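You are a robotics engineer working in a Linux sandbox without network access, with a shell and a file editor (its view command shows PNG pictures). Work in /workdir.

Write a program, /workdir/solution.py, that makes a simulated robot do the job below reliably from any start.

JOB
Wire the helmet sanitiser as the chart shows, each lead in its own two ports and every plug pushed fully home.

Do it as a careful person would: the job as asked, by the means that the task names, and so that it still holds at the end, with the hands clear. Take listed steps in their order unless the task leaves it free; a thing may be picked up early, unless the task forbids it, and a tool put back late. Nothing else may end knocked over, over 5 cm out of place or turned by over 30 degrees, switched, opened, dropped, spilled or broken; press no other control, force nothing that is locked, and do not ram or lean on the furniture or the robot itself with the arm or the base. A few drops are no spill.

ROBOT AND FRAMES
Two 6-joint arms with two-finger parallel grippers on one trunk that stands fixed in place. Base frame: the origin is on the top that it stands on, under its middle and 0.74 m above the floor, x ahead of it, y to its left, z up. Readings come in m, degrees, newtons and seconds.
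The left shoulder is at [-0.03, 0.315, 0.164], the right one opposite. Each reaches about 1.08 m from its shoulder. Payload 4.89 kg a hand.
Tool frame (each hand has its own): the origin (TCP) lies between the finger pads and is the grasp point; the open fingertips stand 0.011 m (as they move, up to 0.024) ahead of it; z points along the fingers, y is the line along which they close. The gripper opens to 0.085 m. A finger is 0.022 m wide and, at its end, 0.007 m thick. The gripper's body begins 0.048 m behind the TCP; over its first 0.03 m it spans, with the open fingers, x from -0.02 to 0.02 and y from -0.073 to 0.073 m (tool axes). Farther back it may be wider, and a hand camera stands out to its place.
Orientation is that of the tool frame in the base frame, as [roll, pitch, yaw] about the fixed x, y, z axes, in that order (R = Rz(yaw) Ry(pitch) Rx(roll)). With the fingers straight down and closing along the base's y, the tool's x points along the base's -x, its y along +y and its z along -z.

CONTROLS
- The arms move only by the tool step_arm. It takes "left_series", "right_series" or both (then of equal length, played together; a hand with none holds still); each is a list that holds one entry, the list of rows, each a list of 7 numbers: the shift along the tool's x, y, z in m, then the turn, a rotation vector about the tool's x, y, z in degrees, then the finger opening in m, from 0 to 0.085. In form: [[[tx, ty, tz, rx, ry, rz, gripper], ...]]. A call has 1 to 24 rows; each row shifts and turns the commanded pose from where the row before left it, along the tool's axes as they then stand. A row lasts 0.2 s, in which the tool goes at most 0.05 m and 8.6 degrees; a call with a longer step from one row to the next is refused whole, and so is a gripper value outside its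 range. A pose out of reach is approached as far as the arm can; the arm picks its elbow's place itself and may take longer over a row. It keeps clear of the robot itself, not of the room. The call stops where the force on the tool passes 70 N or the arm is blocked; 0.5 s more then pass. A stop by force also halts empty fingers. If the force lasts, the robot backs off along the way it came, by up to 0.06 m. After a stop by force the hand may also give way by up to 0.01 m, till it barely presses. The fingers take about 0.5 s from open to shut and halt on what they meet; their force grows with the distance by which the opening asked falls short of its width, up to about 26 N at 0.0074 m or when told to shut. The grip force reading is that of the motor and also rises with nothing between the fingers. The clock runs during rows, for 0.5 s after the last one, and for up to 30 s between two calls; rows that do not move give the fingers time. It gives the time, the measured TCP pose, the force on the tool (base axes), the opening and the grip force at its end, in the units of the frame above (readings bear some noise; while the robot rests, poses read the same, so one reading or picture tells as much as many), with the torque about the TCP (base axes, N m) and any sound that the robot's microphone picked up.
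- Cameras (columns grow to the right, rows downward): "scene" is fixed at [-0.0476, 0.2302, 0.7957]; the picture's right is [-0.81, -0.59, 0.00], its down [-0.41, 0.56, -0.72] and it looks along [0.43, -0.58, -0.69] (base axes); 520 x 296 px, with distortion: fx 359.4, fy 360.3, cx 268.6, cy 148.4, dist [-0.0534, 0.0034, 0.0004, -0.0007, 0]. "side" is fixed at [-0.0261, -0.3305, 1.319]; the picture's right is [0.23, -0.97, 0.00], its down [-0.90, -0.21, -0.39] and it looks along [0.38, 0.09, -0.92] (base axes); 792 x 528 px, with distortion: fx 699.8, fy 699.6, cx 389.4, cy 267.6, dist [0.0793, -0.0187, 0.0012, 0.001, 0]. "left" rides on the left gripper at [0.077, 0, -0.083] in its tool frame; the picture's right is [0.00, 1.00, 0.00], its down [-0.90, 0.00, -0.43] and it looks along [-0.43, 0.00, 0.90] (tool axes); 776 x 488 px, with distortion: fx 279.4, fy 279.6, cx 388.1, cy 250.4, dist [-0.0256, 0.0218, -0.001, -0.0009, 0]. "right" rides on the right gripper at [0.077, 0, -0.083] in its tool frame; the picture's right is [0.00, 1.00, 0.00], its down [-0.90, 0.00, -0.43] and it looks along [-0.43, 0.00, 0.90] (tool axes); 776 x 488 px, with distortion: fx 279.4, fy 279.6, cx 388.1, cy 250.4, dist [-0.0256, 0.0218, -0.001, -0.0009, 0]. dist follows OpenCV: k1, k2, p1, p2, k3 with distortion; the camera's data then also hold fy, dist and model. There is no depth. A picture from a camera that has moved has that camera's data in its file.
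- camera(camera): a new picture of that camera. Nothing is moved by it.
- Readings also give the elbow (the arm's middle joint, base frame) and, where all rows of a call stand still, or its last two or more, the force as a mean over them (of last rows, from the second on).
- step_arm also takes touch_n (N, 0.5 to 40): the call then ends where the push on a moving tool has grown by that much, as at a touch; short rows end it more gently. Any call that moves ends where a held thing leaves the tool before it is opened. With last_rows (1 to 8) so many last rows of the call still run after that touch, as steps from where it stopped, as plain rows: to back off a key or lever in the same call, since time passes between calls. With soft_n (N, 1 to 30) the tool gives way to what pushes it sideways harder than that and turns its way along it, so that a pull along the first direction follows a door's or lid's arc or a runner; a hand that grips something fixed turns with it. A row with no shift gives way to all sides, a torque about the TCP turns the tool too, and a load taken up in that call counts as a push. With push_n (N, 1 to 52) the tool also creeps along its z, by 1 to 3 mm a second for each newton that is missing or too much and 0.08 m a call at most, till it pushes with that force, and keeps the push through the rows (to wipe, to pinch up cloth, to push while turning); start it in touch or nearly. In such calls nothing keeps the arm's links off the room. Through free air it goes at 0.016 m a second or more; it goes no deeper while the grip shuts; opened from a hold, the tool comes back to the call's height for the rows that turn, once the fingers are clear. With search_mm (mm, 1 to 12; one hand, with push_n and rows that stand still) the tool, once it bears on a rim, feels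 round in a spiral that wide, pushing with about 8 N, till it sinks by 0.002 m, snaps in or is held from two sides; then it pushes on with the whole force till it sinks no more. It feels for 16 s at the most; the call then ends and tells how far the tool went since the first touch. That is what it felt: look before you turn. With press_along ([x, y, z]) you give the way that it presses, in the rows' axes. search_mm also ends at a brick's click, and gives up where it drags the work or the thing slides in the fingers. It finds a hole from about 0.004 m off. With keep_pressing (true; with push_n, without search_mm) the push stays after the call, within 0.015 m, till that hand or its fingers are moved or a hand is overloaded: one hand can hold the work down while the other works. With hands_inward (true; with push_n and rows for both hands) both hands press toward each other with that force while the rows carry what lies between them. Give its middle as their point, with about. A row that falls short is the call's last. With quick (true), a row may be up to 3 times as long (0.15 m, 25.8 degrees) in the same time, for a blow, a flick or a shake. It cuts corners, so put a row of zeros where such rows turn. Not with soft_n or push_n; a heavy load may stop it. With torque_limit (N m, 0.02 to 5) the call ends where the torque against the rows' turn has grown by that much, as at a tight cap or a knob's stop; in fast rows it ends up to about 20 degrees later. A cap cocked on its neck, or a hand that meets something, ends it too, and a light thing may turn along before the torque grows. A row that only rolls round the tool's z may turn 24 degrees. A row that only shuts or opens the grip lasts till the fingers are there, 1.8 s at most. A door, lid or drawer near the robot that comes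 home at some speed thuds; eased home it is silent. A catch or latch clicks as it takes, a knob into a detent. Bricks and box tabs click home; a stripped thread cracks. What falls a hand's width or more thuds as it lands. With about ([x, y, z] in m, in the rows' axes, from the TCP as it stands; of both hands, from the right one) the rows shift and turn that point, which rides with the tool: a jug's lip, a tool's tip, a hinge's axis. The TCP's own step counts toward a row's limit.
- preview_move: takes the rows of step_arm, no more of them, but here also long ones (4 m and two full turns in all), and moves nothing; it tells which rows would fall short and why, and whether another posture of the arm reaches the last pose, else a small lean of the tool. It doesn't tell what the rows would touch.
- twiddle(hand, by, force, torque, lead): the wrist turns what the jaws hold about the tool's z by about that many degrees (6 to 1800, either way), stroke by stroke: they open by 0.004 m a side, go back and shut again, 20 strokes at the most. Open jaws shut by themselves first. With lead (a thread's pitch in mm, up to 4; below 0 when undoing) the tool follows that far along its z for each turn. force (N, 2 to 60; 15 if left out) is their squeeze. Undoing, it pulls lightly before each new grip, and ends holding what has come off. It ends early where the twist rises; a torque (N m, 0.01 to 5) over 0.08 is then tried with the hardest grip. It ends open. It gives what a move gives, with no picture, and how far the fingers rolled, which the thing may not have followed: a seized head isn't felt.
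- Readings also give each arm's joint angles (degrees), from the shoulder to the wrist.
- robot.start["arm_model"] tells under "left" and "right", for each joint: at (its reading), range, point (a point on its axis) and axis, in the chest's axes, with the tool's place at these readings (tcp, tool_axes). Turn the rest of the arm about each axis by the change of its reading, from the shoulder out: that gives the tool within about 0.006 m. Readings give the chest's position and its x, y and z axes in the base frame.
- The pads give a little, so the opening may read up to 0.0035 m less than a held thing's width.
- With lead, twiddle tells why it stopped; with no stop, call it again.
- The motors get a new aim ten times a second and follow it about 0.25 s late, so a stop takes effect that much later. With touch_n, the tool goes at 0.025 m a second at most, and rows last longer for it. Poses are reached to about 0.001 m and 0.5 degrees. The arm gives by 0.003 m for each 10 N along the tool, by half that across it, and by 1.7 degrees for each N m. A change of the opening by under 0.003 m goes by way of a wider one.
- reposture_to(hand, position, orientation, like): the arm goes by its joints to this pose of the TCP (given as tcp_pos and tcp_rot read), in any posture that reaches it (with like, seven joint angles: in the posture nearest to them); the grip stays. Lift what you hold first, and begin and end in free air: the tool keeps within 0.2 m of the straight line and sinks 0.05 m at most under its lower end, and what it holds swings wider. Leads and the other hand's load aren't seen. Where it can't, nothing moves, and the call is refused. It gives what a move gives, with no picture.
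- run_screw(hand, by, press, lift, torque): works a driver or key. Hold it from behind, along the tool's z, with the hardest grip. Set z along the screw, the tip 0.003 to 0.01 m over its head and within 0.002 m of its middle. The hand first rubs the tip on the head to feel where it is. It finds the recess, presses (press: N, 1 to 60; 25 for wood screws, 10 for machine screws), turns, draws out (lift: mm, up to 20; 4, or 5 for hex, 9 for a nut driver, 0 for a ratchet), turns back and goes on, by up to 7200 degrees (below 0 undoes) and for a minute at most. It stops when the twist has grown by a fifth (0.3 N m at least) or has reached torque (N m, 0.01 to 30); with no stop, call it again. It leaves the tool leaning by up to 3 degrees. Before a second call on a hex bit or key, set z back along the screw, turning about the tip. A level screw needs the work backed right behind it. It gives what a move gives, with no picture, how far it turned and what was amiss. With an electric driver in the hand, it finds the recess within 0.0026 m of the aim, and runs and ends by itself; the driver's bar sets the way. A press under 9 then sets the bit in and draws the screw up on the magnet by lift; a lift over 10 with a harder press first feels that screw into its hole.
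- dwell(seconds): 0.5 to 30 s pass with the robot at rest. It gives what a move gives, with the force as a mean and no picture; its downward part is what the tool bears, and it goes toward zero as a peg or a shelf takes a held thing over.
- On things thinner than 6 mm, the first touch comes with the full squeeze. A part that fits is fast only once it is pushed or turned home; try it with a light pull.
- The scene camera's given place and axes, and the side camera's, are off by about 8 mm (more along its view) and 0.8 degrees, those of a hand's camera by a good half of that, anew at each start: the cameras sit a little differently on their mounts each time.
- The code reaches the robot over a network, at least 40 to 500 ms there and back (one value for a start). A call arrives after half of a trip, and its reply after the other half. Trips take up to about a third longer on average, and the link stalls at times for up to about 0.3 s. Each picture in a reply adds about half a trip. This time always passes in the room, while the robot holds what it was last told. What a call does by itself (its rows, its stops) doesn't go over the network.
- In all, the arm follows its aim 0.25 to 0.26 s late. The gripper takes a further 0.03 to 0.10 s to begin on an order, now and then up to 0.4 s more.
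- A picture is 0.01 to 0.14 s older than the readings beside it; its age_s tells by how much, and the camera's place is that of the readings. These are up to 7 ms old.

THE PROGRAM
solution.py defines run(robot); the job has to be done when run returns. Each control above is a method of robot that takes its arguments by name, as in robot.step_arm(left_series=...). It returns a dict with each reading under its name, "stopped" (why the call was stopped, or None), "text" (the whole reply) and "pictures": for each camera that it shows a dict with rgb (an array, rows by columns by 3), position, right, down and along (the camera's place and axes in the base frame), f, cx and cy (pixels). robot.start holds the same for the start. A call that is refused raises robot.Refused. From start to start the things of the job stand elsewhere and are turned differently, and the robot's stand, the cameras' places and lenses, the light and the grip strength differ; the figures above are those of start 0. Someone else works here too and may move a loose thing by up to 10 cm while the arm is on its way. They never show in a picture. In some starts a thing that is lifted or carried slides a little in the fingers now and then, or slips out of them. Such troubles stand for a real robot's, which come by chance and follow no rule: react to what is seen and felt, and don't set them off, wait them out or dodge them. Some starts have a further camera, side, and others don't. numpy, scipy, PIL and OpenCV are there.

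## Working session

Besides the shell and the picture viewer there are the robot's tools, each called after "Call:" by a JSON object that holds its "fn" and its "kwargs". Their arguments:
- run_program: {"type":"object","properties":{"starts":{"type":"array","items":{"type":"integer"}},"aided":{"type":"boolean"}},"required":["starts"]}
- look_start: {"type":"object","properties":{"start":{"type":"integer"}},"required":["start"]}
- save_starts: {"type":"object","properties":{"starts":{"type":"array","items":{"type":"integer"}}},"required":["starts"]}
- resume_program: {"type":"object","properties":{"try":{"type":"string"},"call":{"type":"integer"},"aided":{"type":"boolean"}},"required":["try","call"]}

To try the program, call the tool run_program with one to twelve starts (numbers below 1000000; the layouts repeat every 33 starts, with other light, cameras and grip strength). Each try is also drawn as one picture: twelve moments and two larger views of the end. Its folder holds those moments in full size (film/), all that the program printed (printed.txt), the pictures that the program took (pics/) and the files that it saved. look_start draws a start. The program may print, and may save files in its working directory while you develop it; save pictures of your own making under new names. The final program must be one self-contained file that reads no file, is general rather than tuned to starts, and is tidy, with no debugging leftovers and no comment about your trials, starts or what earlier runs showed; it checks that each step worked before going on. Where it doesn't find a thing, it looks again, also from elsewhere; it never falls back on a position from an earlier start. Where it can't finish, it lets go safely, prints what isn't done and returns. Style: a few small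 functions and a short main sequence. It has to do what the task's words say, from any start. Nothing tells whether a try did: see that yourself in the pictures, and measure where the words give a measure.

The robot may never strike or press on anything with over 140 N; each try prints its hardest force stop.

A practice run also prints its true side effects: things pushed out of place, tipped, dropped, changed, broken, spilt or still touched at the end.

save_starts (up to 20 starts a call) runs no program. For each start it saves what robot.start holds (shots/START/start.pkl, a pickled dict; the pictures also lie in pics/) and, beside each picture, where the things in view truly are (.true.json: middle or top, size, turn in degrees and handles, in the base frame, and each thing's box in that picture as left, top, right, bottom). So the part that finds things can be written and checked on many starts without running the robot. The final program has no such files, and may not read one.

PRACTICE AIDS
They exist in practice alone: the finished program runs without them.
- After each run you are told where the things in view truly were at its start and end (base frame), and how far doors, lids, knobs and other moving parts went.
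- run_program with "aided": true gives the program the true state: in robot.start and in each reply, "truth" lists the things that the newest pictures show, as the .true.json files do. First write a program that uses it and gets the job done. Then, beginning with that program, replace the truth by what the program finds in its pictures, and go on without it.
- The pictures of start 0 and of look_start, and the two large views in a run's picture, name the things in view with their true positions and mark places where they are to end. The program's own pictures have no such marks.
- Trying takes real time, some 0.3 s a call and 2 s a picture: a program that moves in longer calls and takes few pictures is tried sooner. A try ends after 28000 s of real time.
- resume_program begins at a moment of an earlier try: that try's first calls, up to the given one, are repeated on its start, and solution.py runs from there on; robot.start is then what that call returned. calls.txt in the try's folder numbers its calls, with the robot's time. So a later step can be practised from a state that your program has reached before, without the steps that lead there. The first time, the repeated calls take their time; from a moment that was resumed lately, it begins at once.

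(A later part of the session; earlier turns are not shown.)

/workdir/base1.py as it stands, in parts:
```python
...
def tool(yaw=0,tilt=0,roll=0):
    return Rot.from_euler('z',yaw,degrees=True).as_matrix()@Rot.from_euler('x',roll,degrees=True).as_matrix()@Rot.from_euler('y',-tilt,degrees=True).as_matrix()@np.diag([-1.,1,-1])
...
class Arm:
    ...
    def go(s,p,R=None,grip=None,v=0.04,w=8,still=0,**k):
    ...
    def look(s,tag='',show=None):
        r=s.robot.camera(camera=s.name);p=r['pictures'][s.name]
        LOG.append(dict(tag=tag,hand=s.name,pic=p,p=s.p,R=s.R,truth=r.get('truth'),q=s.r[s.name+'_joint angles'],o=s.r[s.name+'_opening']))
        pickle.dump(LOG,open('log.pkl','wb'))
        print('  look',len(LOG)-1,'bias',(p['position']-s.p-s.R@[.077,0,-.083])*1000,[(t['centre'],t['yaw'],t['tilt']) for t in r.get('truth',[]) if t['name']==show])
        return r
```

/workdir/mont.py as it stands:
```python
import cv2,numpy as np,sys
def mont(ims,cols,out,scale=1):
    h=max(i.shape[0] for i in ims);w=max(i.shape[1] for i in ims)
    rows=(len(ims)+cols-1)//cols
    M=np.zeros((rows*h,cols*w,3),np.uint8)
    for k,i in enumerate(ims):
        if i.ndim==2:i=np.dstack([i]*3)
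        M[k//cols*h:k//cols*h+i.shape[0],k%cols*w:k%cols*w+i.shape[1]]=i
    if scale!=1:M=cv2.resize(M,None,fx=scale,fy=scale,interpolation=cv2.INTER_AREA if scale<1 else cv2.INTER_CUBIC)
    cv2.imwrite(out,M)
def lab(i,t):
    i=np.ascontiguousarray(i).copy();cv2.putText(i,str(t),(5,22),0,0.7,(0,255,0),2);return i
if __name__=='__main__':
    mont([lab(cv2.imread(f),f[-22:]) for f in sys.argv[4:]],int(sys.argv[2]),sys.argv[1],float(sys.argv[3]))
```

View /workdir/v/a.png

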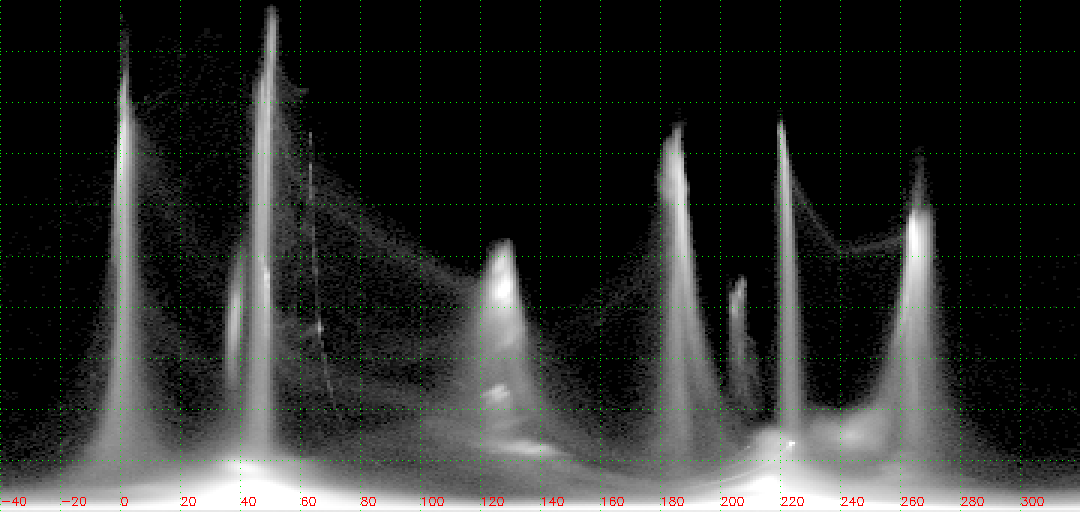

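View /workdir/v/b.png

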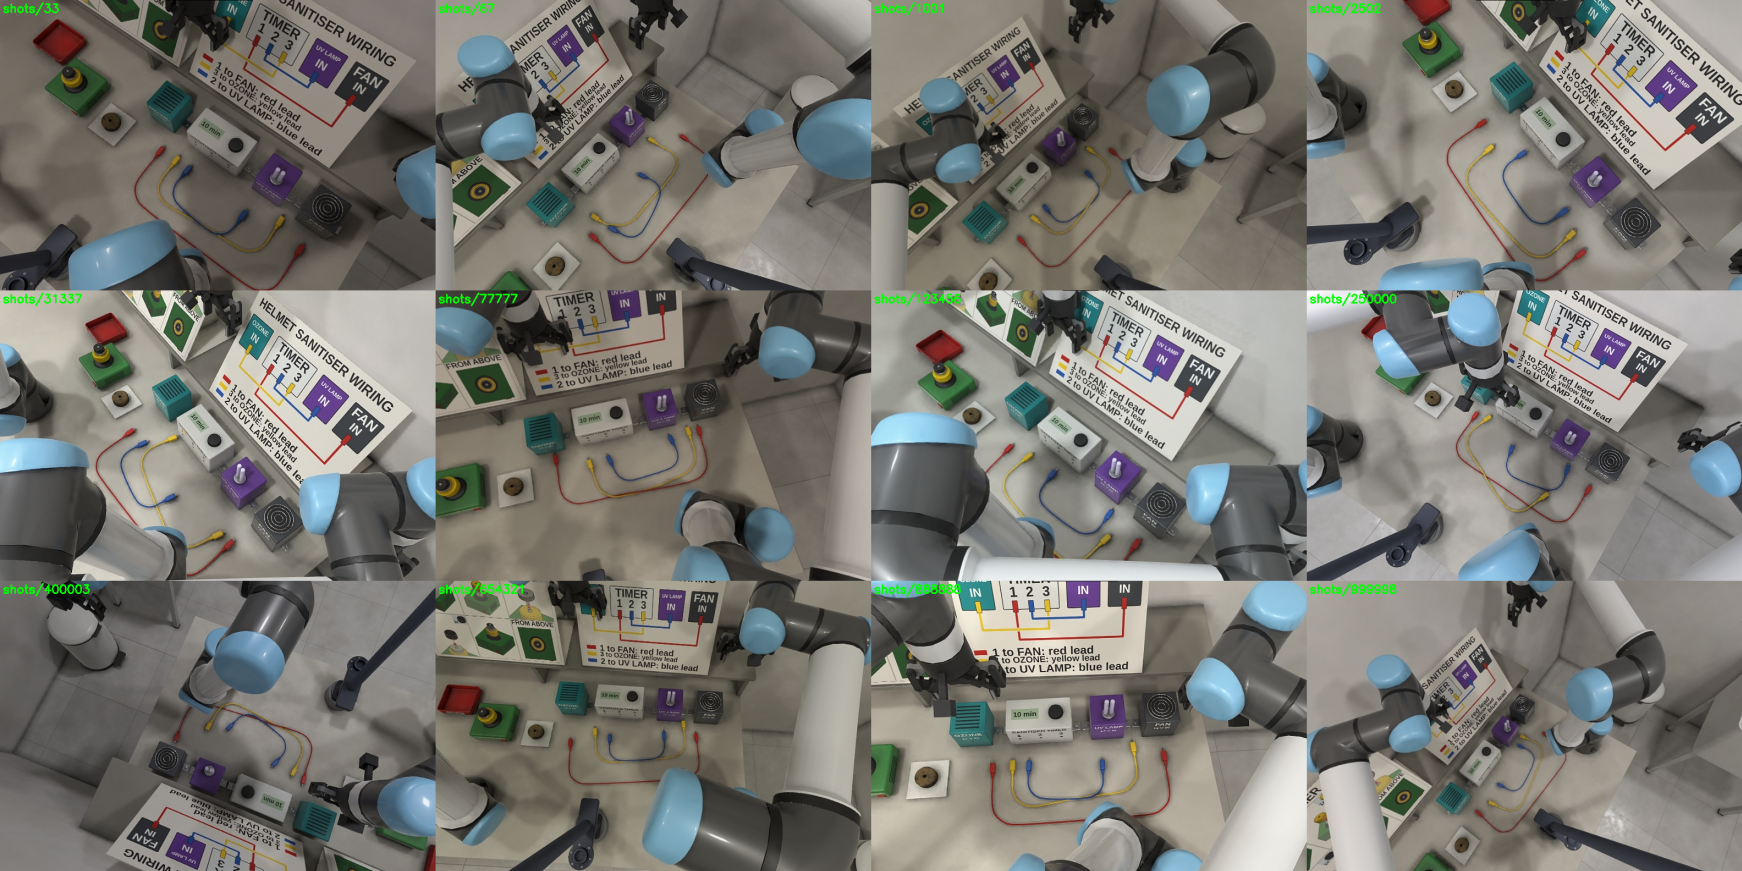

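```bash
cd /workdir; python3 -c "
import pickle,glob,numpy as np
S=[pickle.load(open(d,'rb'))['pictures'] for d in glob.glob('shots/*/start.pkl')]
for c in ('scene','side'):
    P=np.array([s[c]['position'] for s in S if c in s]);print(c,len(P),P.min(0),P.max(0)); print(P[np.argsort(P[:,1])[[0,1,2,-2,-1]]].round(2).tolist())
"
cat base1.py > solution.py; cat >> solution.py <<'E'
def pv(A,poses):
    p,R=A.cp,A.cR;rows=[]
    for q,S in poses:
        rows.append([float(x) for x in (*(R.T@(q-p)),*Rot.from_matrix(R.T@S).as_rotvec(degrees=True),0.03)]);p,R=q,S
    t=A.robot.preview_move(**{A.name+'_series':[rows]})['text']
    import re
    SEEN.add(re.sub(r'[0-9.]+','#',t))
    return '.' if 'short' not in t or 'no row' in t else 'B' if 'body' in t else 'O' if 'other arm' in t else 'R'
SEEN=set()
def grid(A,xs,ys,z,T):
    t=time.time()
    for x in xs:
        print('  %.2f'%x,' '.join(pv(A,[(np.array([x,y,0.13]),T),(np.array([x,y,z])-T[:,2]*0.018,T)]) for y in ys))
    print(time.time()-t)
def at(th,sgn=-1,r=0.36,z=0.33):
    c,s=np.cos(np.radians(th)),np.sin(np.radians(th))
    return np.array([0.06+r*c+0.134*s,sgn*(0.42+r*s-0.134*c),z])
def run(robot):
    L=Arm(robot,'left');R=Arm(robot,'right')
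    L.go([0.28,-0.12,0.22],tool(0,10))
    for th in (40,75,110,145):R.go(at(th),tool(-th/2))
    print(R.r['right_joint angles']);L.look();robot.camera(camera='side')
    ys=[0.2,0.1,0,-0.1,-0.15,-0.2,-0.25,-0.3,-0.35,-0.4,-0.43,-0.46,-0.5]
    print(ys)
    for yaw,tilt in((0,5),(25,5),(0,-15)):
        print('L',yaw,tilt);grid(L,[0.42,0.34,0.26,0.22,0.18,0.14],ys,0.007,tool(yaw,tilt))
    ys=[-0.38,-0.42,-0.45,-0.48,-0.51,-0.54,-0.57]
    print(ys)
    for roll in (0,-20,-40):
        print('L roll',roll);grid(L,[0.43,0.38,0.33],ys,0.04,tool(0,5,roll))
    L.go([0.3,0.25,0.3],tool())
    for th in (110,75,40):R.go(at(th),tool())
    R.go([0.35,-0.42,0.2])
    ys=[-0.1,-0.2,-0.25,-0.3,-0.35,-0.4,-0.45,-0.5,-0.55,-0.6]
    print(ys)
    for tilt in (5,0,-15):
        print('R',tilt);grid(R,[0.38,0.35,0.32,0.29,0.26,0.23],ys,0.007,tool(0,tilt))
    print(SEEN)
E
```

```text
scene 45 [-0.4238 -1.1715  0.3714] [0.3278 0.8438 1.4052]
[[0.09, -1.17, 0.95], [-0.09, -1.04, 0.85], [0.16, -0.9, 0.83], [0.09, 0.59, 0.66], [0.03, 0.84, 0.84]]
side 45 [-0.1669 -0.5814  0.8187] [0.4774 0.2776 1.4739]
[[0.13, -0.58, 1.01], [0.1, -0.55, 0.99], [0.29, -0.52, 1.04], [-0.09, 0.17, 1.36], [-0.0, 0.28, 0.82]]
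```

Call:
{"fn": "run_program", "kwargs": {"starts": [23], "aided": true}}

```text
start 23: the program ran to its end; ended at 130 s after 489 calls; force stops 0; side effects: none; picture: runs/007_start23/film.png
truly, at the start (base frame, m): red lead middle [0.097, -0.067, 0.003]; red plug middle [0.259, 0.138, 0.007], turned 80.0 degrees; red plug middle [0.182, -0.315, 0.007], turned 80.0 degrees; yellow lead middle [0.162, -0.11, 0.003]; yellow plug middle [0.266, 0.051, 0.007], turned 88.0 degrees; yellow plug middle [0.253, -0.279, 0.007], turned 88.0 degrees; blue lead middle [0.185, -0.093, 0.003]; blue plug middle [0.275, -0.009, 0.007], turned 78.0 degrees; blue plug middle [0.235, -0.205, 0.007], turned 78.0 degrees; wiring chart middle [0.541, -0.12, 0.303], turned -90.0 degrees; polisher leaflet middle [0.541, 0.35, 0.303], turned -90.0 degrees; worn pad middle [0.255, 0.252, 0.021], turned -90.0 degrees
truly, at the end (base frame, m): red lead middle [0.097, -0.067, 0.003]; red plug middle [0.259, 0.138, 0.007], turned 80.0 degrees; red plug middle [0.182, -0.315, 0.007], turned 80.0 degrees; yellow lead middle [0.162, -0.11, 0.003]; yellow plug middle [0.266, 0.051, 0.007], turned 88.0 degrees; yellow plug middle [0.253, -0.279, 0.007], turned 88.0 degrees; blue lead middle [0.185, -0.093, 0.003]; blue plug middle [0.275, -0.009, 0.007], turned 78.0 degrees; blue plug middle [0.235, -0.205, 0.007], turned 78.0 degrees; spindle thumb nut middle [0.28, 0.4, 0.109], turned -90.0 degrees; polisher leaflet middle [0.541, 0.35, 0.303], turned -90.0 degrees; new pad middle [0.28, 0.4, 0.081], turned -90.0 degrees; worn pad middle [0.255, 0.252, 0.021], turned -90.0 degrees; pad board middle [0.255, 0.252, 0.004], turned -90.0 degrees; spindle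 polisher middle [0.28, 0.4, 0.058], turned -90.0 degrees; wiring chart middle [0.541, -0.12, 0.303], turned -90.0 degrees
ody; short by # m and # degrees; no clear posture reaches the last pose from here; it does with the tool turned by [-#, #, #] degrees about the base axes)", 'left hand would fall short: row # (row #: joint # at its end (# is at the shoulder); short by # m and # degrees; another posture of the arm reaches the last pose)', 'left hand would fall short: row #, # (row #: the arm would meet the other arm; short by # m and # degrees; no clear posture reaches the last pose from here; it does with the tool turned by [-#, #, -#] degrees about the base axes)', 'left hand would fall short: row #, # (row #: joint # at its end (# is at the shoulder); short by # m and # degrees; no clear posture reaches the last pose from here; it does with the tool turned by [-#, #, #] degrees about the base axes)', 'left hand would fall short: row #, # (row #: the arm would meet the other arm; short by # m and # degrees; another posture of the arm reaches the last pose)', "right hand would fall short: row #, # (row #: the arm would meet the robot's body; short by # m and # degrees; another posture of the arm reaches the last pose)", 'left hand would fall short: row #, # (row #: joint # at its end (# is at the shoulder); short by # m and # degrees; no clear posture reaches the last pose from here; it does with the tool turned by [-#, #, -#] degrees about the base axes)', 'left hand would fall short: row #, # (row #: joint # at its end (# is at the shoulder); short by # m and # degrees; another posture of the arm reaches the last pose)', "left hand would fall short: row # (row #: the arm would meet the robot's body; short by # m and # degrees; no clear posture reaches the last pose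 from here; it does with the tool turned by [-#, -#, -#] degrees about the base axes)", "right hand would fall short: row # (row #: the arm would meet the robot's body; short by # m and # degrees; no clear posture reaches the last pose from here; it does with the tool turned by [-#, #, #] degrees about the base axes)", "right hand would fall short: row # (row #: the arm would meet the robot's body; short by # m and # degrees; no clear posture reaches the last pose from here; it does with the tool turned by [-#, #, -#] degrees about the base axes)", 'left hand would fall short: row #, # (row #: joint # at its end (# is at the shoulder); short by # m and # degrees; no clear posture reaches the last pose from here; it does with the tool turned by [-#, -#, #] degrees about the base axes)', 'every row is in reach'}
```

```bash
cd /workdir; cut -c1-200 runs/007_start23/printed.txt | head -75; P=runs/007_start23; ls $P/pics | tail -4;  python3 mont.py v/a.png 2 0.8 $(ls $P/pics/*left.png | tail -1) $(ls $P/pics/*side.png | tail -1) $(ls $P/film/*.png | sed -n '4p;12p')
```

```text
l 5  1.7 p [ 281.1 -120.   221.5] e [1.1 0.  1.5] [ 0.1 -0.2 -0.2] f [-0.3 -0.1 -0.4] [-0.01, 0.01, 0.02] o 0.0852 0.0  
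r 3  3.1 p [ 420.6 -549.1  330.1] e [-1.3 -0.3  0.1] [-0.1  0.1  0. ] f [-0.1  0.3 -0.1] [-0.02, 0.01, -0.02] o 0.0851 0.0  
r 6  5.1 p [ 282.3 -735.   330.1] e [-0.3 -1.9  0.1] [ 0.3 -0.1  0.1] f [-0.7 -1.1 -0.3] [-0.04, -0.02, 0.0] o 0.0851 0.1  
r 6  7.0 p [  60.3 -804.4  330. ] e [-2.5 -0.3  0. ] [ 0.1 -0.  -0.1] f [-0.2 -0.2  0.1] [-0.03, -0.03, 0.0] o 0.0851 0.0  
r 6  9.7 p [-156.2 -736.3  329.9] e [ 1.8 -0.  -0.1] [0.  0.2 0.1] f [-0.3 -0.3 -0.1] [-0.05, 0.02, -0.01] o 0.0851 0.0  
[-144.8, -18.3, 0.0, 107.7, 89.6, 90.1, -72.3]
  look 0 bias [ 1.4  0.2 -0.3] []
[0.2, 0.1, 0, -0.1, -0.15, -0.2, -0.25, -0.3, -0.35, -0.4, -0.43, -0.46, -0.5]
L 0 5
  0.42 . . . . . . . . . . R R R
  0.34 . . . . . . . . . . . R R
  0.26 . . . . . . . . . . O O O
  0.22 . . . . . . . . O O O O O
  0.18 B . . . . . . . O O O O O
  0.14 B . . . . . . O O O O O O
30.98739981651306
L 25 5
  0.42 . . . . . . . . . . R R R
  0.34 . . . . . . . . . . . R R
  0.26 . . . . . . . . . O O O O
  0.22 . . . . . . . . O O O O O
  0.18 B . . . . . . O O O O O O
  0.14 B . . . . . . O O O O O O
31.32248568534851
L 0 -15
  0.42 . . . . . . . . . R R R R
  0.34 . . . . . . . . . . R R R
  0.26 . . . . . . . . . . . R R
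  0.22 . . . . . . . . . . O O O
  0.18 . . . . . . . . . O O O O
  0.14 . . . . . . . B O O O O O
31.409377813339233
[-0.38, -0.42, -0.45, -0.48, -0.51, -0.54, -0.57]
L roll 0
  0.43 . R R R R R R
  0.38 . . R R R R R
  0.33 . . R R R O O
9.333847045898438
L roll -20
  0.43 . . . . R R R
  0.38 . . . . . R R
  0.33 . . . . O O O
8.961936712265015
L roll -40
  0.43 . . . . . . R
  0.38 . . . . . . .
  0.33 . . . . . O O
8.130700826644897
l 10  79.5 p [299.  251.  299.9] e [-1.   1.  -0.1] [-0.3 -0.  -0. ] f [-0.8  0.6  0.2] [-0.03, 0.02, 0.01] o 0.0852 0.0  
r 10  83.0 p [  62.4 -804.5  332.9] e [-0.4 -0.4  2.9] [-0.  -0.1 -0.3] f [-0.1  0.   0.1] [0.04, 0.0, 0.0] o 0.0851 0.0  
r 6  85.0 p [ 284.2 -734.6  331.2] e [ 1.6 -1.5  1.2] [-0.1  0.3 -0.2] f [-0.4  0.3 -0.4] [0.01, 0.01, -0.01] o 0.0851 0.1  
r 6  87.1 p [ 422.6 -548.3  331.5] e [0.7 0.5 1.5] [-0.1  0.1 -0.3] f [-0.2 -0.2 -0.4] [-0.02, 0.01, 0.0] o 0.0851 0.0  
r 5  89.5 p [ 353.7 -417.   200.4] e [3.7 3.  0.4] [ 0.  -0.  -0.2] f [0.  1.1 0.8] [-0.05, -0.01, 0.01] o 0.0851 0.1  
[-0.1, -0.2, -0.25, -0.3, -0.35, -0.4, -0.45, -0.5, -0.55, -0.6]
R 5
  0.38 . . . . . . . . . .
  0.35 . . . . . . . . . .
  0.32 . . . . B B B B . .
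  0.29 . . . B B B B B B .
  0.26 . . B B B B B B B .
  0.23 . . B B B B B B B B
23.958330392837524
R 0
  0.38 . . . . . . . . . .
  0.35 . . . . . . . . . .
  0.32 . . . . . . . . . .
  0.29 . . . . B B B B . .
  0.26 . . . B B B B B B .
  0.23 . . B B B B B B B B
22.22725558280945
R -15
  0.38 . . . . . . . . . .
  0.35 . . . . . . . . . .
  0.32 . . . . . . . . . .
  0.29 . . . . . . . . . .
007_left.json
007_left.png
008_side.json
008_side.png
```

View /workdir/v/a.png

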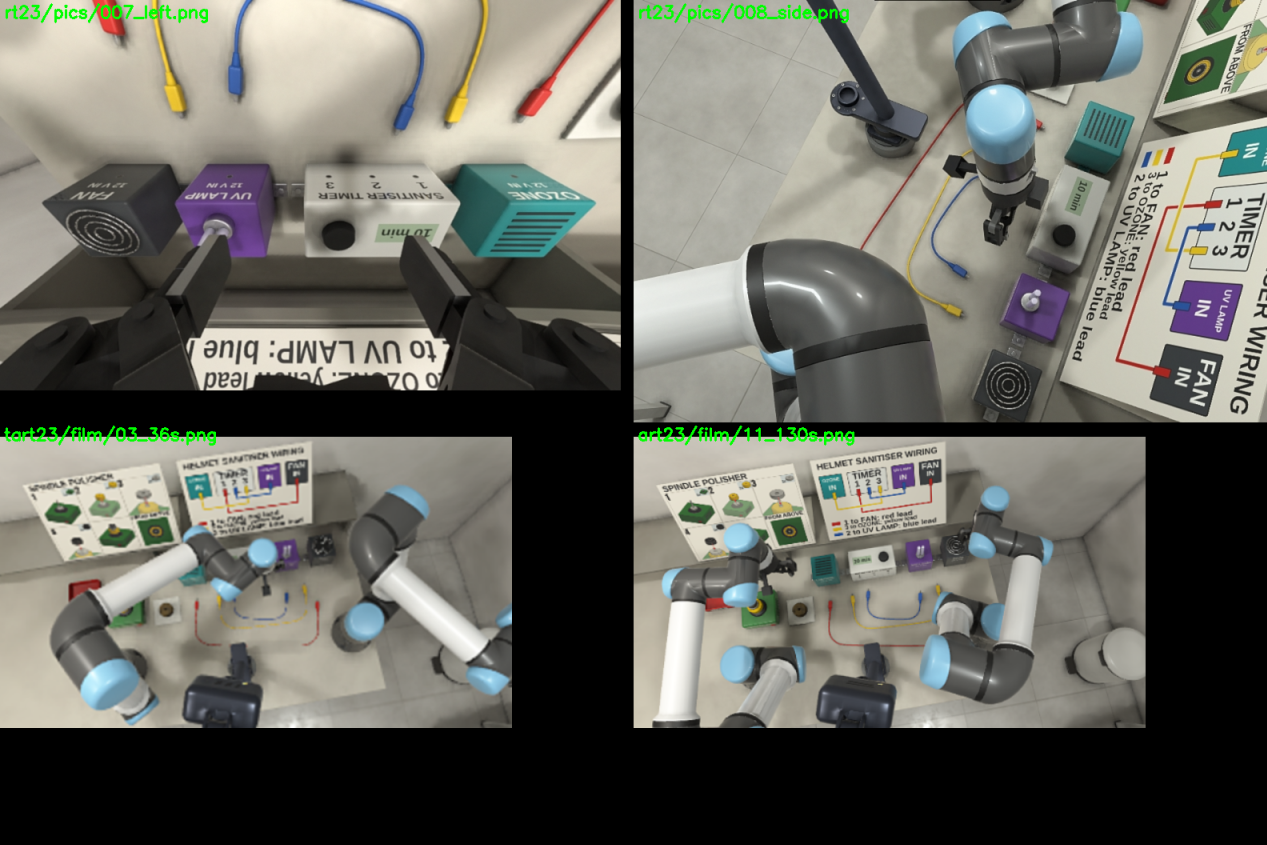

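```bash
cd /workdir; sed -n '76,78p' runs/007_start23/printed.txt | cut -c1-80; mkdir -p src; cat > src/a_head.py <<'E'
"""Wires the helmet sanitiser: three leads, each from a timer port to a device's port.

Both hand cameras are calibrated on the ports. Then, plug by plug: look, pick up the one that
is least in the way, measure how it sits in the fingers, press it home and check it.
Lengths are in m and angles in degrees; a pose is a 4 x 4 matrix in the base frame.
"""
import cv2
import numpy as np
from scipy.optimize import least_squares
from scipy.spatial.transform import Rotation

# The wiring chart: each lead's two ports.
WIRING = {"red": ("1", "FAN"), "blue": ("2", "UV LAMP"), "yellow": ("3", "OZONE")}
HUES = {"red": 1, "yellow": 52, "blue": 223, "teal": 185, "purple": 266}

PORT_HEIGHT, PORT_RADIUS, TIMER_PITCH = 0.040, 0.003, 0.055
BOX_WIDTH, BOX_HEIGHT = 0.09, 0.095
# A plug's frame lies in the front face of its square body, with x along the barrel.
BODY_LENGTH, BODY_HALF, SLEEVE_LENGTH, BARREL_LENGTH = 0.026, 0.007, 0.014, 0.010
FINGER_REACH, FINGER_HALF = 0.0231, 0.011
OPEN, AJAR, SHUT = 0.085, 0.028, 0.0


class Setback(Exception):
    """A step did not work out; the job goes on from a new look."""


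# ---------------------------------------------------------------- geometry

def pose(place=(0, 0, 0), roll=0.0, pitch=0.0, yaw=0.0):
    matrix = np.eye(4)
    matrix[:3, :3] = Rotation.from_euler("xyz", [roll, pitch, yaw], degrees=True).as_matrix()
    matrix[:3, 3] = place
    return matrix


def shifted(frame, by):
    """The pose moved along the base's axes."""
    return pose(by) @ frame


def relative(frame, other):
    return np.linalg.inv(frame) @ other


def transform(frame, points):
    return np.asarray(points, float) @ frame[:3, :3].T + frame[:3, 3]


def heading(frame):
    return np.degrees(np.arctan2(frame[1, 0], frame[0, 0]))


def turn_of(frame):
    return Rotation.from_matrix(frame[:3, :3]).as_rotvec(degrees=True)


def grid(xs, ys, zs):
    """All points with these coordinates; a single number adds no dimension."""
    return np.stack(np.meshgrid(xs, ys, zs, indexing="ij"), axis=-1).squeeze()


def pointing(place, tilt=0.0, yaw=0.0, roll=0.0):
    """A tool pose with the camera behind and the fingers down, tilted ahead by tilt."""
    return pose(place, roll=roll, yaw=yaw) @ pose(pitch=180 - tilt)


CAMERA_IN_TOOL = pose((0.077, 0, -0.083), roll=-25.48, yaw=90)


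E
cat > src/b_view.py <<'E'
# ---------------------------------------------------------------- pictures

class View:
    """A white-balanced picture of a hand camera, with the place it was taken from."""

    def __init__(self, picture, mount):
        self.mount = mount
        self.given = pose(picture["position"])
        axes = np.column_stack([picture["right"], picture["down"], picture["along"]])
        self.given[:3, :3] = Rotation.from_matrix(axes).as_matrix()
        self.tool = self.given @ np.linalg.inv(CAMERA_IN_TOOL)
        self.focal = np.array([picture["f"], picture.get("fy", picture["f"])])
        self.centre = np.array([picture["cx"], picture["cy"]])
        self.lens = picture.get("dist", np.zeros(5))
        rgb = np.asarray(picture["rgb"], np.float32)
        high, low = rgb.max(axis=2), rgb.min(axis=2)
        plain = (high > 40) & (high < 245) & (low > 0.6 * high)
        self.rgb = rgb / np.median(rgb[plain] / high[plain, None], axis=0)
        self.grey = self.rgb.mean(axis=2)
        hsv = cv2.cvtColor(cv2.GaussianBlur(self.rgb, (0, 0), 0.6), cv2.COLOR_RGB2HSV)
        self.hue, saturation, self.value = cv2.split(hsv)
        self.vivid = saturation * self.value / (self.value + 8)

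    def project(self, points, mount=None):
        """Pixels of points in the base frame; what lies behind the camera lands far outside."""
        mount = self.mount if mount is None else mount
        local = transform(np.linalg.inv(self.given @ pose(mount[:3], *mount[3:])), points)
        depth = np.maximum(local[..., 2], 1e-6)
        x, y = np.clip(local[..., 0] / depth, -3, 3), np.clip(local[..., 1] / depth, -3, 3)
        k1, k2, p1, p2, k3 = self.lens
        r2 = x * x + y * y
        gain = 1 + r2 * (k1 + r2 * (k2 + r2 * k3)) + 2 * (p1 * y + p2 * x)
        bent = np.stack([x * gain + p2 * r2, y * gain + p1 * r2], axis=-1)
        return bent * self.focal + self.centre

    def sample(self, image, points, outside=0.0):
        """The image's values at a two-dimensional grid of points in the base frame."""
        pixels = self.project(points).astype(np.float32)
        return cv2.remap(image, pixels, None, cv2.INTER_LINEAR, borderValue=outside)

    def colour(self, name):
        """From 0 to 1, how surely each pixel has that colour."""
        off = np.abs((self.hue - HUES[name] + 180) % 360 - 180)
        return np.clip((self.vivid - 0.22) / 0.3, 0, 1) * np.clip((19 - off) / 5, 0, 1)


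E
cat > src/c_hand.py <<'E'
# ---------------------------------------------------------------- moving a hand

class Hand:
    """One arm: keeps track of its commanded pose, its readings and its camera's mounting."""

    def __init__(self, robot, name):
        self.robot, self.name = robot, name
        self.mount = np.zeros(6)
        self.bias = np.zeros(3)
        self.grip = OPEN
        self.heard = ""
        self.read(robot.start)
        self.aim = self.pose

    def read(self, reply):
        self.place_read = np.array(reply[self.name + "_tcp_pos"])
        self.pose = pose(self.place_read + self.bias, *reply[self.name + "_tcp_rot"])
        self.force = np.array(reply[self.name + "_force"])
        self.opening = reply[self.name + "_opening"]
        self.heard += str(reply.get("heard", ""))

    def rows(self, start, goals, stride, swing):
        """Rows that lead in straight lines from start through the goals."""
        rows = []
        for goal in goals:
            way = relative(start, goal)
            turn = turn_of(way)
            count = 1 + int(max(np.linalg.norm(way[:3, 3]) / stride, np.linalg.norm(turn) / swing))
            for i in range(count):
                back = Rotation.from_rotvec(-turn * i / count, degrees=True)
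                rows.append(np.r_[back.apply(way[:3, 3] / count), turn / count, self.grip].tolist())
            start = goal
        return rows

    def step(self, rows, **options):
        """Plays rows; returns why they ended early, or None."""
        reply = self.robot.step_arm(**{self.name + "_series": [rows]}, **options)
        self.read(reply)
        trouble = reply["stopped"] or next((key for key in reply if "out of reach" in key), None)
        if trouble:
            self.aim = self.pose
        return trouble

    def stay(self, count, **options):
        return self.step([[0.0] * 6 + [self.grip]] * count, **options)

    def set_grip(self, opening):
        self.grip = opening
        self.stay(2)

    def move(self, *goals, stride=0.04, **options):
        rows = self.rows(self.aim, goals + goals[-1:], stride, 8.0)
        for first in range(0, len(rows), 24):
            trouble = self.step(rows[first:first + 24], **options)
            if trouble:
                raise Setback(trouble)
        self.aim = goals[-1]

    def settle(self, goal, within=0.001):
        """Takes up the joints' play by small corrections."""
        for _ in range(3):
            miss = goal[:3, 3] - self.pose[:3, 3]
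            if np.abs(miss).max() < within:
                return
            self.move(shifted(self.aim, np.clip(0.7 * miss, -0.003, 0.003)))

    def reaches(self, *goals):
        rows = self.rows(self.aim, goals, np.inf, 170.0)
        reply = self.robot.preview_move(**{self.name + "_series": [rows]})
        return not any("fall short" in key for key in reply)

    def look(self):
        """A new picture. The camera's place also tells the bias of the tool's reading."""
        view = View(self.robot.camera(camera=self.name)["pictures"][self.name], self.mount)
        self.bias = view.tool[:3, 3] - self.place_read
        self.aim = shifted(self.aim, view.tool[:3, 3] - self.pose[:3, 3])
        self.pose = view.tool
        return view


E
cat > src/z_debug.py <<'E'


# ---- debug wrapper
import pickle as _pk, time as _tm, sys as _sys
np.set_printoptions(precision=1,suppress=True,linewidth=200)
class _Spy:
    def __init__(s,robot):
        s._r=robot;s.start=robot.start;s.Refused=robot.Refused;s.n=0;s.log=[];s.f=open('trace.txt','w');s.last=robot.start
    def _who(s):
        f=_sys._getframe(2);o=[]
        while f and f.f_code.co_name!='run':
            if f.f_code.co_name not in('step','stay','<genexpr>','<listcomp>'):o.append(f.f_code.co_name)
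            f=f.f_back
        return '<'.join(o[:3])
    def w(s,*a):print(s.n,*a,file=s.f,flush=True)
    def step_arm(s,**k):
        r=s._r.step_arm(**k);s.n+=1;s.last=r;h='left' if 'left_series' in k else 'right'
        s.w(s._who(),h[0],len(k[h+'_series'][0]),{a:b for a,b in k.items() if 'series' not in a and a!='press_along'} or '',r['clock'],np.array(r[h+'_tcp_pos'])*1000,r[h+'_tcp_rot'],'f',r[h+'_force'],'o',r[h+'_opening'],r[h+'_finger_force'],(r['stopped'] or '')[:110],{a:b for a,b in r.items() if not a.startswith(('left_','right_','chest','stopped')) and 'allow' not in a and a not in('text','pictures','truth','clock')} or '')
        return r
    def preview_move(s,**k):
        r=s._r.preview_move(**k);s.n+=1;s.w(s._who(),list(k)[0][0],r['text'][:110]);return r
    def camera(s,camera):
        r=s._r.camera(camera=camera);s.n+=1
        T=[t for t in r.get('truth',[]) if 'plug' in t['name']]
        s.log.append(dict(n=s.n,who=s._who(),hand=camera,pic=r['pictures'][camera],truth=T,o=s.last.get(camera+'_opening')))
        s.w(s._who(),'PIC',len(s.log)-1,' '.join('%s(%.0f,%.0f,%.0f;%.0f,%.0f)'%(t['name'][0],*np.array(t['centre'])*1000,t.get('yaw',0)-90,t.get('tilt',0)-90) for t in T))
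        return r
    def __getattr__(s,a):
        def call(**k):
            r=getattr(s._r,a)(**k);s.n+=1;s.w(a,k,r['stopped']);return r
        return call
_run=run
def run(robot):
    global print
    spy=_Spy(robot);import builtins
    def print(*a,**k):
        builtins.print(*a,**k)
        if 'file' not in k:builtins.print('##',*a,file=spy.f,flush=True)
    try:_run(spy)
    finally:_pk.dump(spy.log,open('log.pkl','wb'))
E
cat > src/x_collect.py <<'E'
def box_front(view, colour):
    table = grid(np.arange(0.15, 0.7, 0.002), np.arange(-0.7, 0.4, 0.002), 0.0)
    mask = (view.sample(view.colour(colour), table) > 0.5).astype(np.uint8)
    mask = cv2.morphologyEx(mask, cv2.MORPH_OPEN, np.ones((7, 15), np.uint8))
    wide = np.flatnonzero(mask.sum(axis=1) * 0.002 > 0.5 * BOX_WIDTH)
    edge = wide[0]
    return np.array([table[edge, 0, 0], table[edge + 2, mask[edge + 2] > 0, 1].mean(), PORT_HEIGHT])
def at(th,sgn=-1,r=0.36,z=0.33):
    c,s=np.cos(np.radians(th)),np.sin(np.radians(th))
    return pointing([0.06+r*c+0.134*s,sgn*(0.42+r*s-0.134*c),z],yaw=-th/2)
def facing(P,tilt,yaw,roll,d):
    T=pointing(P,tilt,yaw,roll)@pose((0,0,-d))
    T[0,3]=min(T[0,3],P[0]-0.05)
    return T
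def run(robot):
    L,R=Hand(robot,'left'),Hand(robot,'right')
    L.move(pointing((0.33,L.pose[1,3],0.32)),pointing((0.33,0.3,0.3)))
    R.move(pointing((0.36,R.pose[1,3],0.32)),pointing((0.33,-0.25,0.28)),pointing((0.26,-0.15,0.25)))
    v=R.look();oz,uv=box_front(v,'teal'),box_front(v,'purple');print(oz*1000,uv*1000)
    t=(oz+uv)/2;fan=uv-[0,0.14,0]
    def shots(H,lst):
        for a in lst:
            T=facing(*a)
            if H.reaches(T):H.move(T);H.look()
            else:print(H.name,'skip',a)
    cal=[(t,30,-35,0,0.11),(t,30,0,20,0.10),(t,30,35,0,0.11),(t,5,0,-15,0.10)]
    shots(R,cal+[(uv,10,0,0,0.06),(fan,5,0,0,0.06),(fan,10,-25,-30,0.07)])
    R.move(shifted(R.aim,(-0.0,0,0.1)),pointing((0.36,-0.42,0.3)),*[at(a) for a in (40,75,110,145)])
    L.move(pointing((0.26,-0.12,0.25),-10));L.look()
    shots(L,[(oz,25,0,0,0.07)]+cal+[(uv,25,0,0,0.07),(fan,25,-20,-20,0.07)])
E
cat src/a_head.py src/b_view.py src/c_hand.py src/x_collect.py src/z_debug.py > solution.py
```

```text
  0.26 . . . . . . . . . .
  0.23 . . . . B . . . . .
21.26677680015564
```

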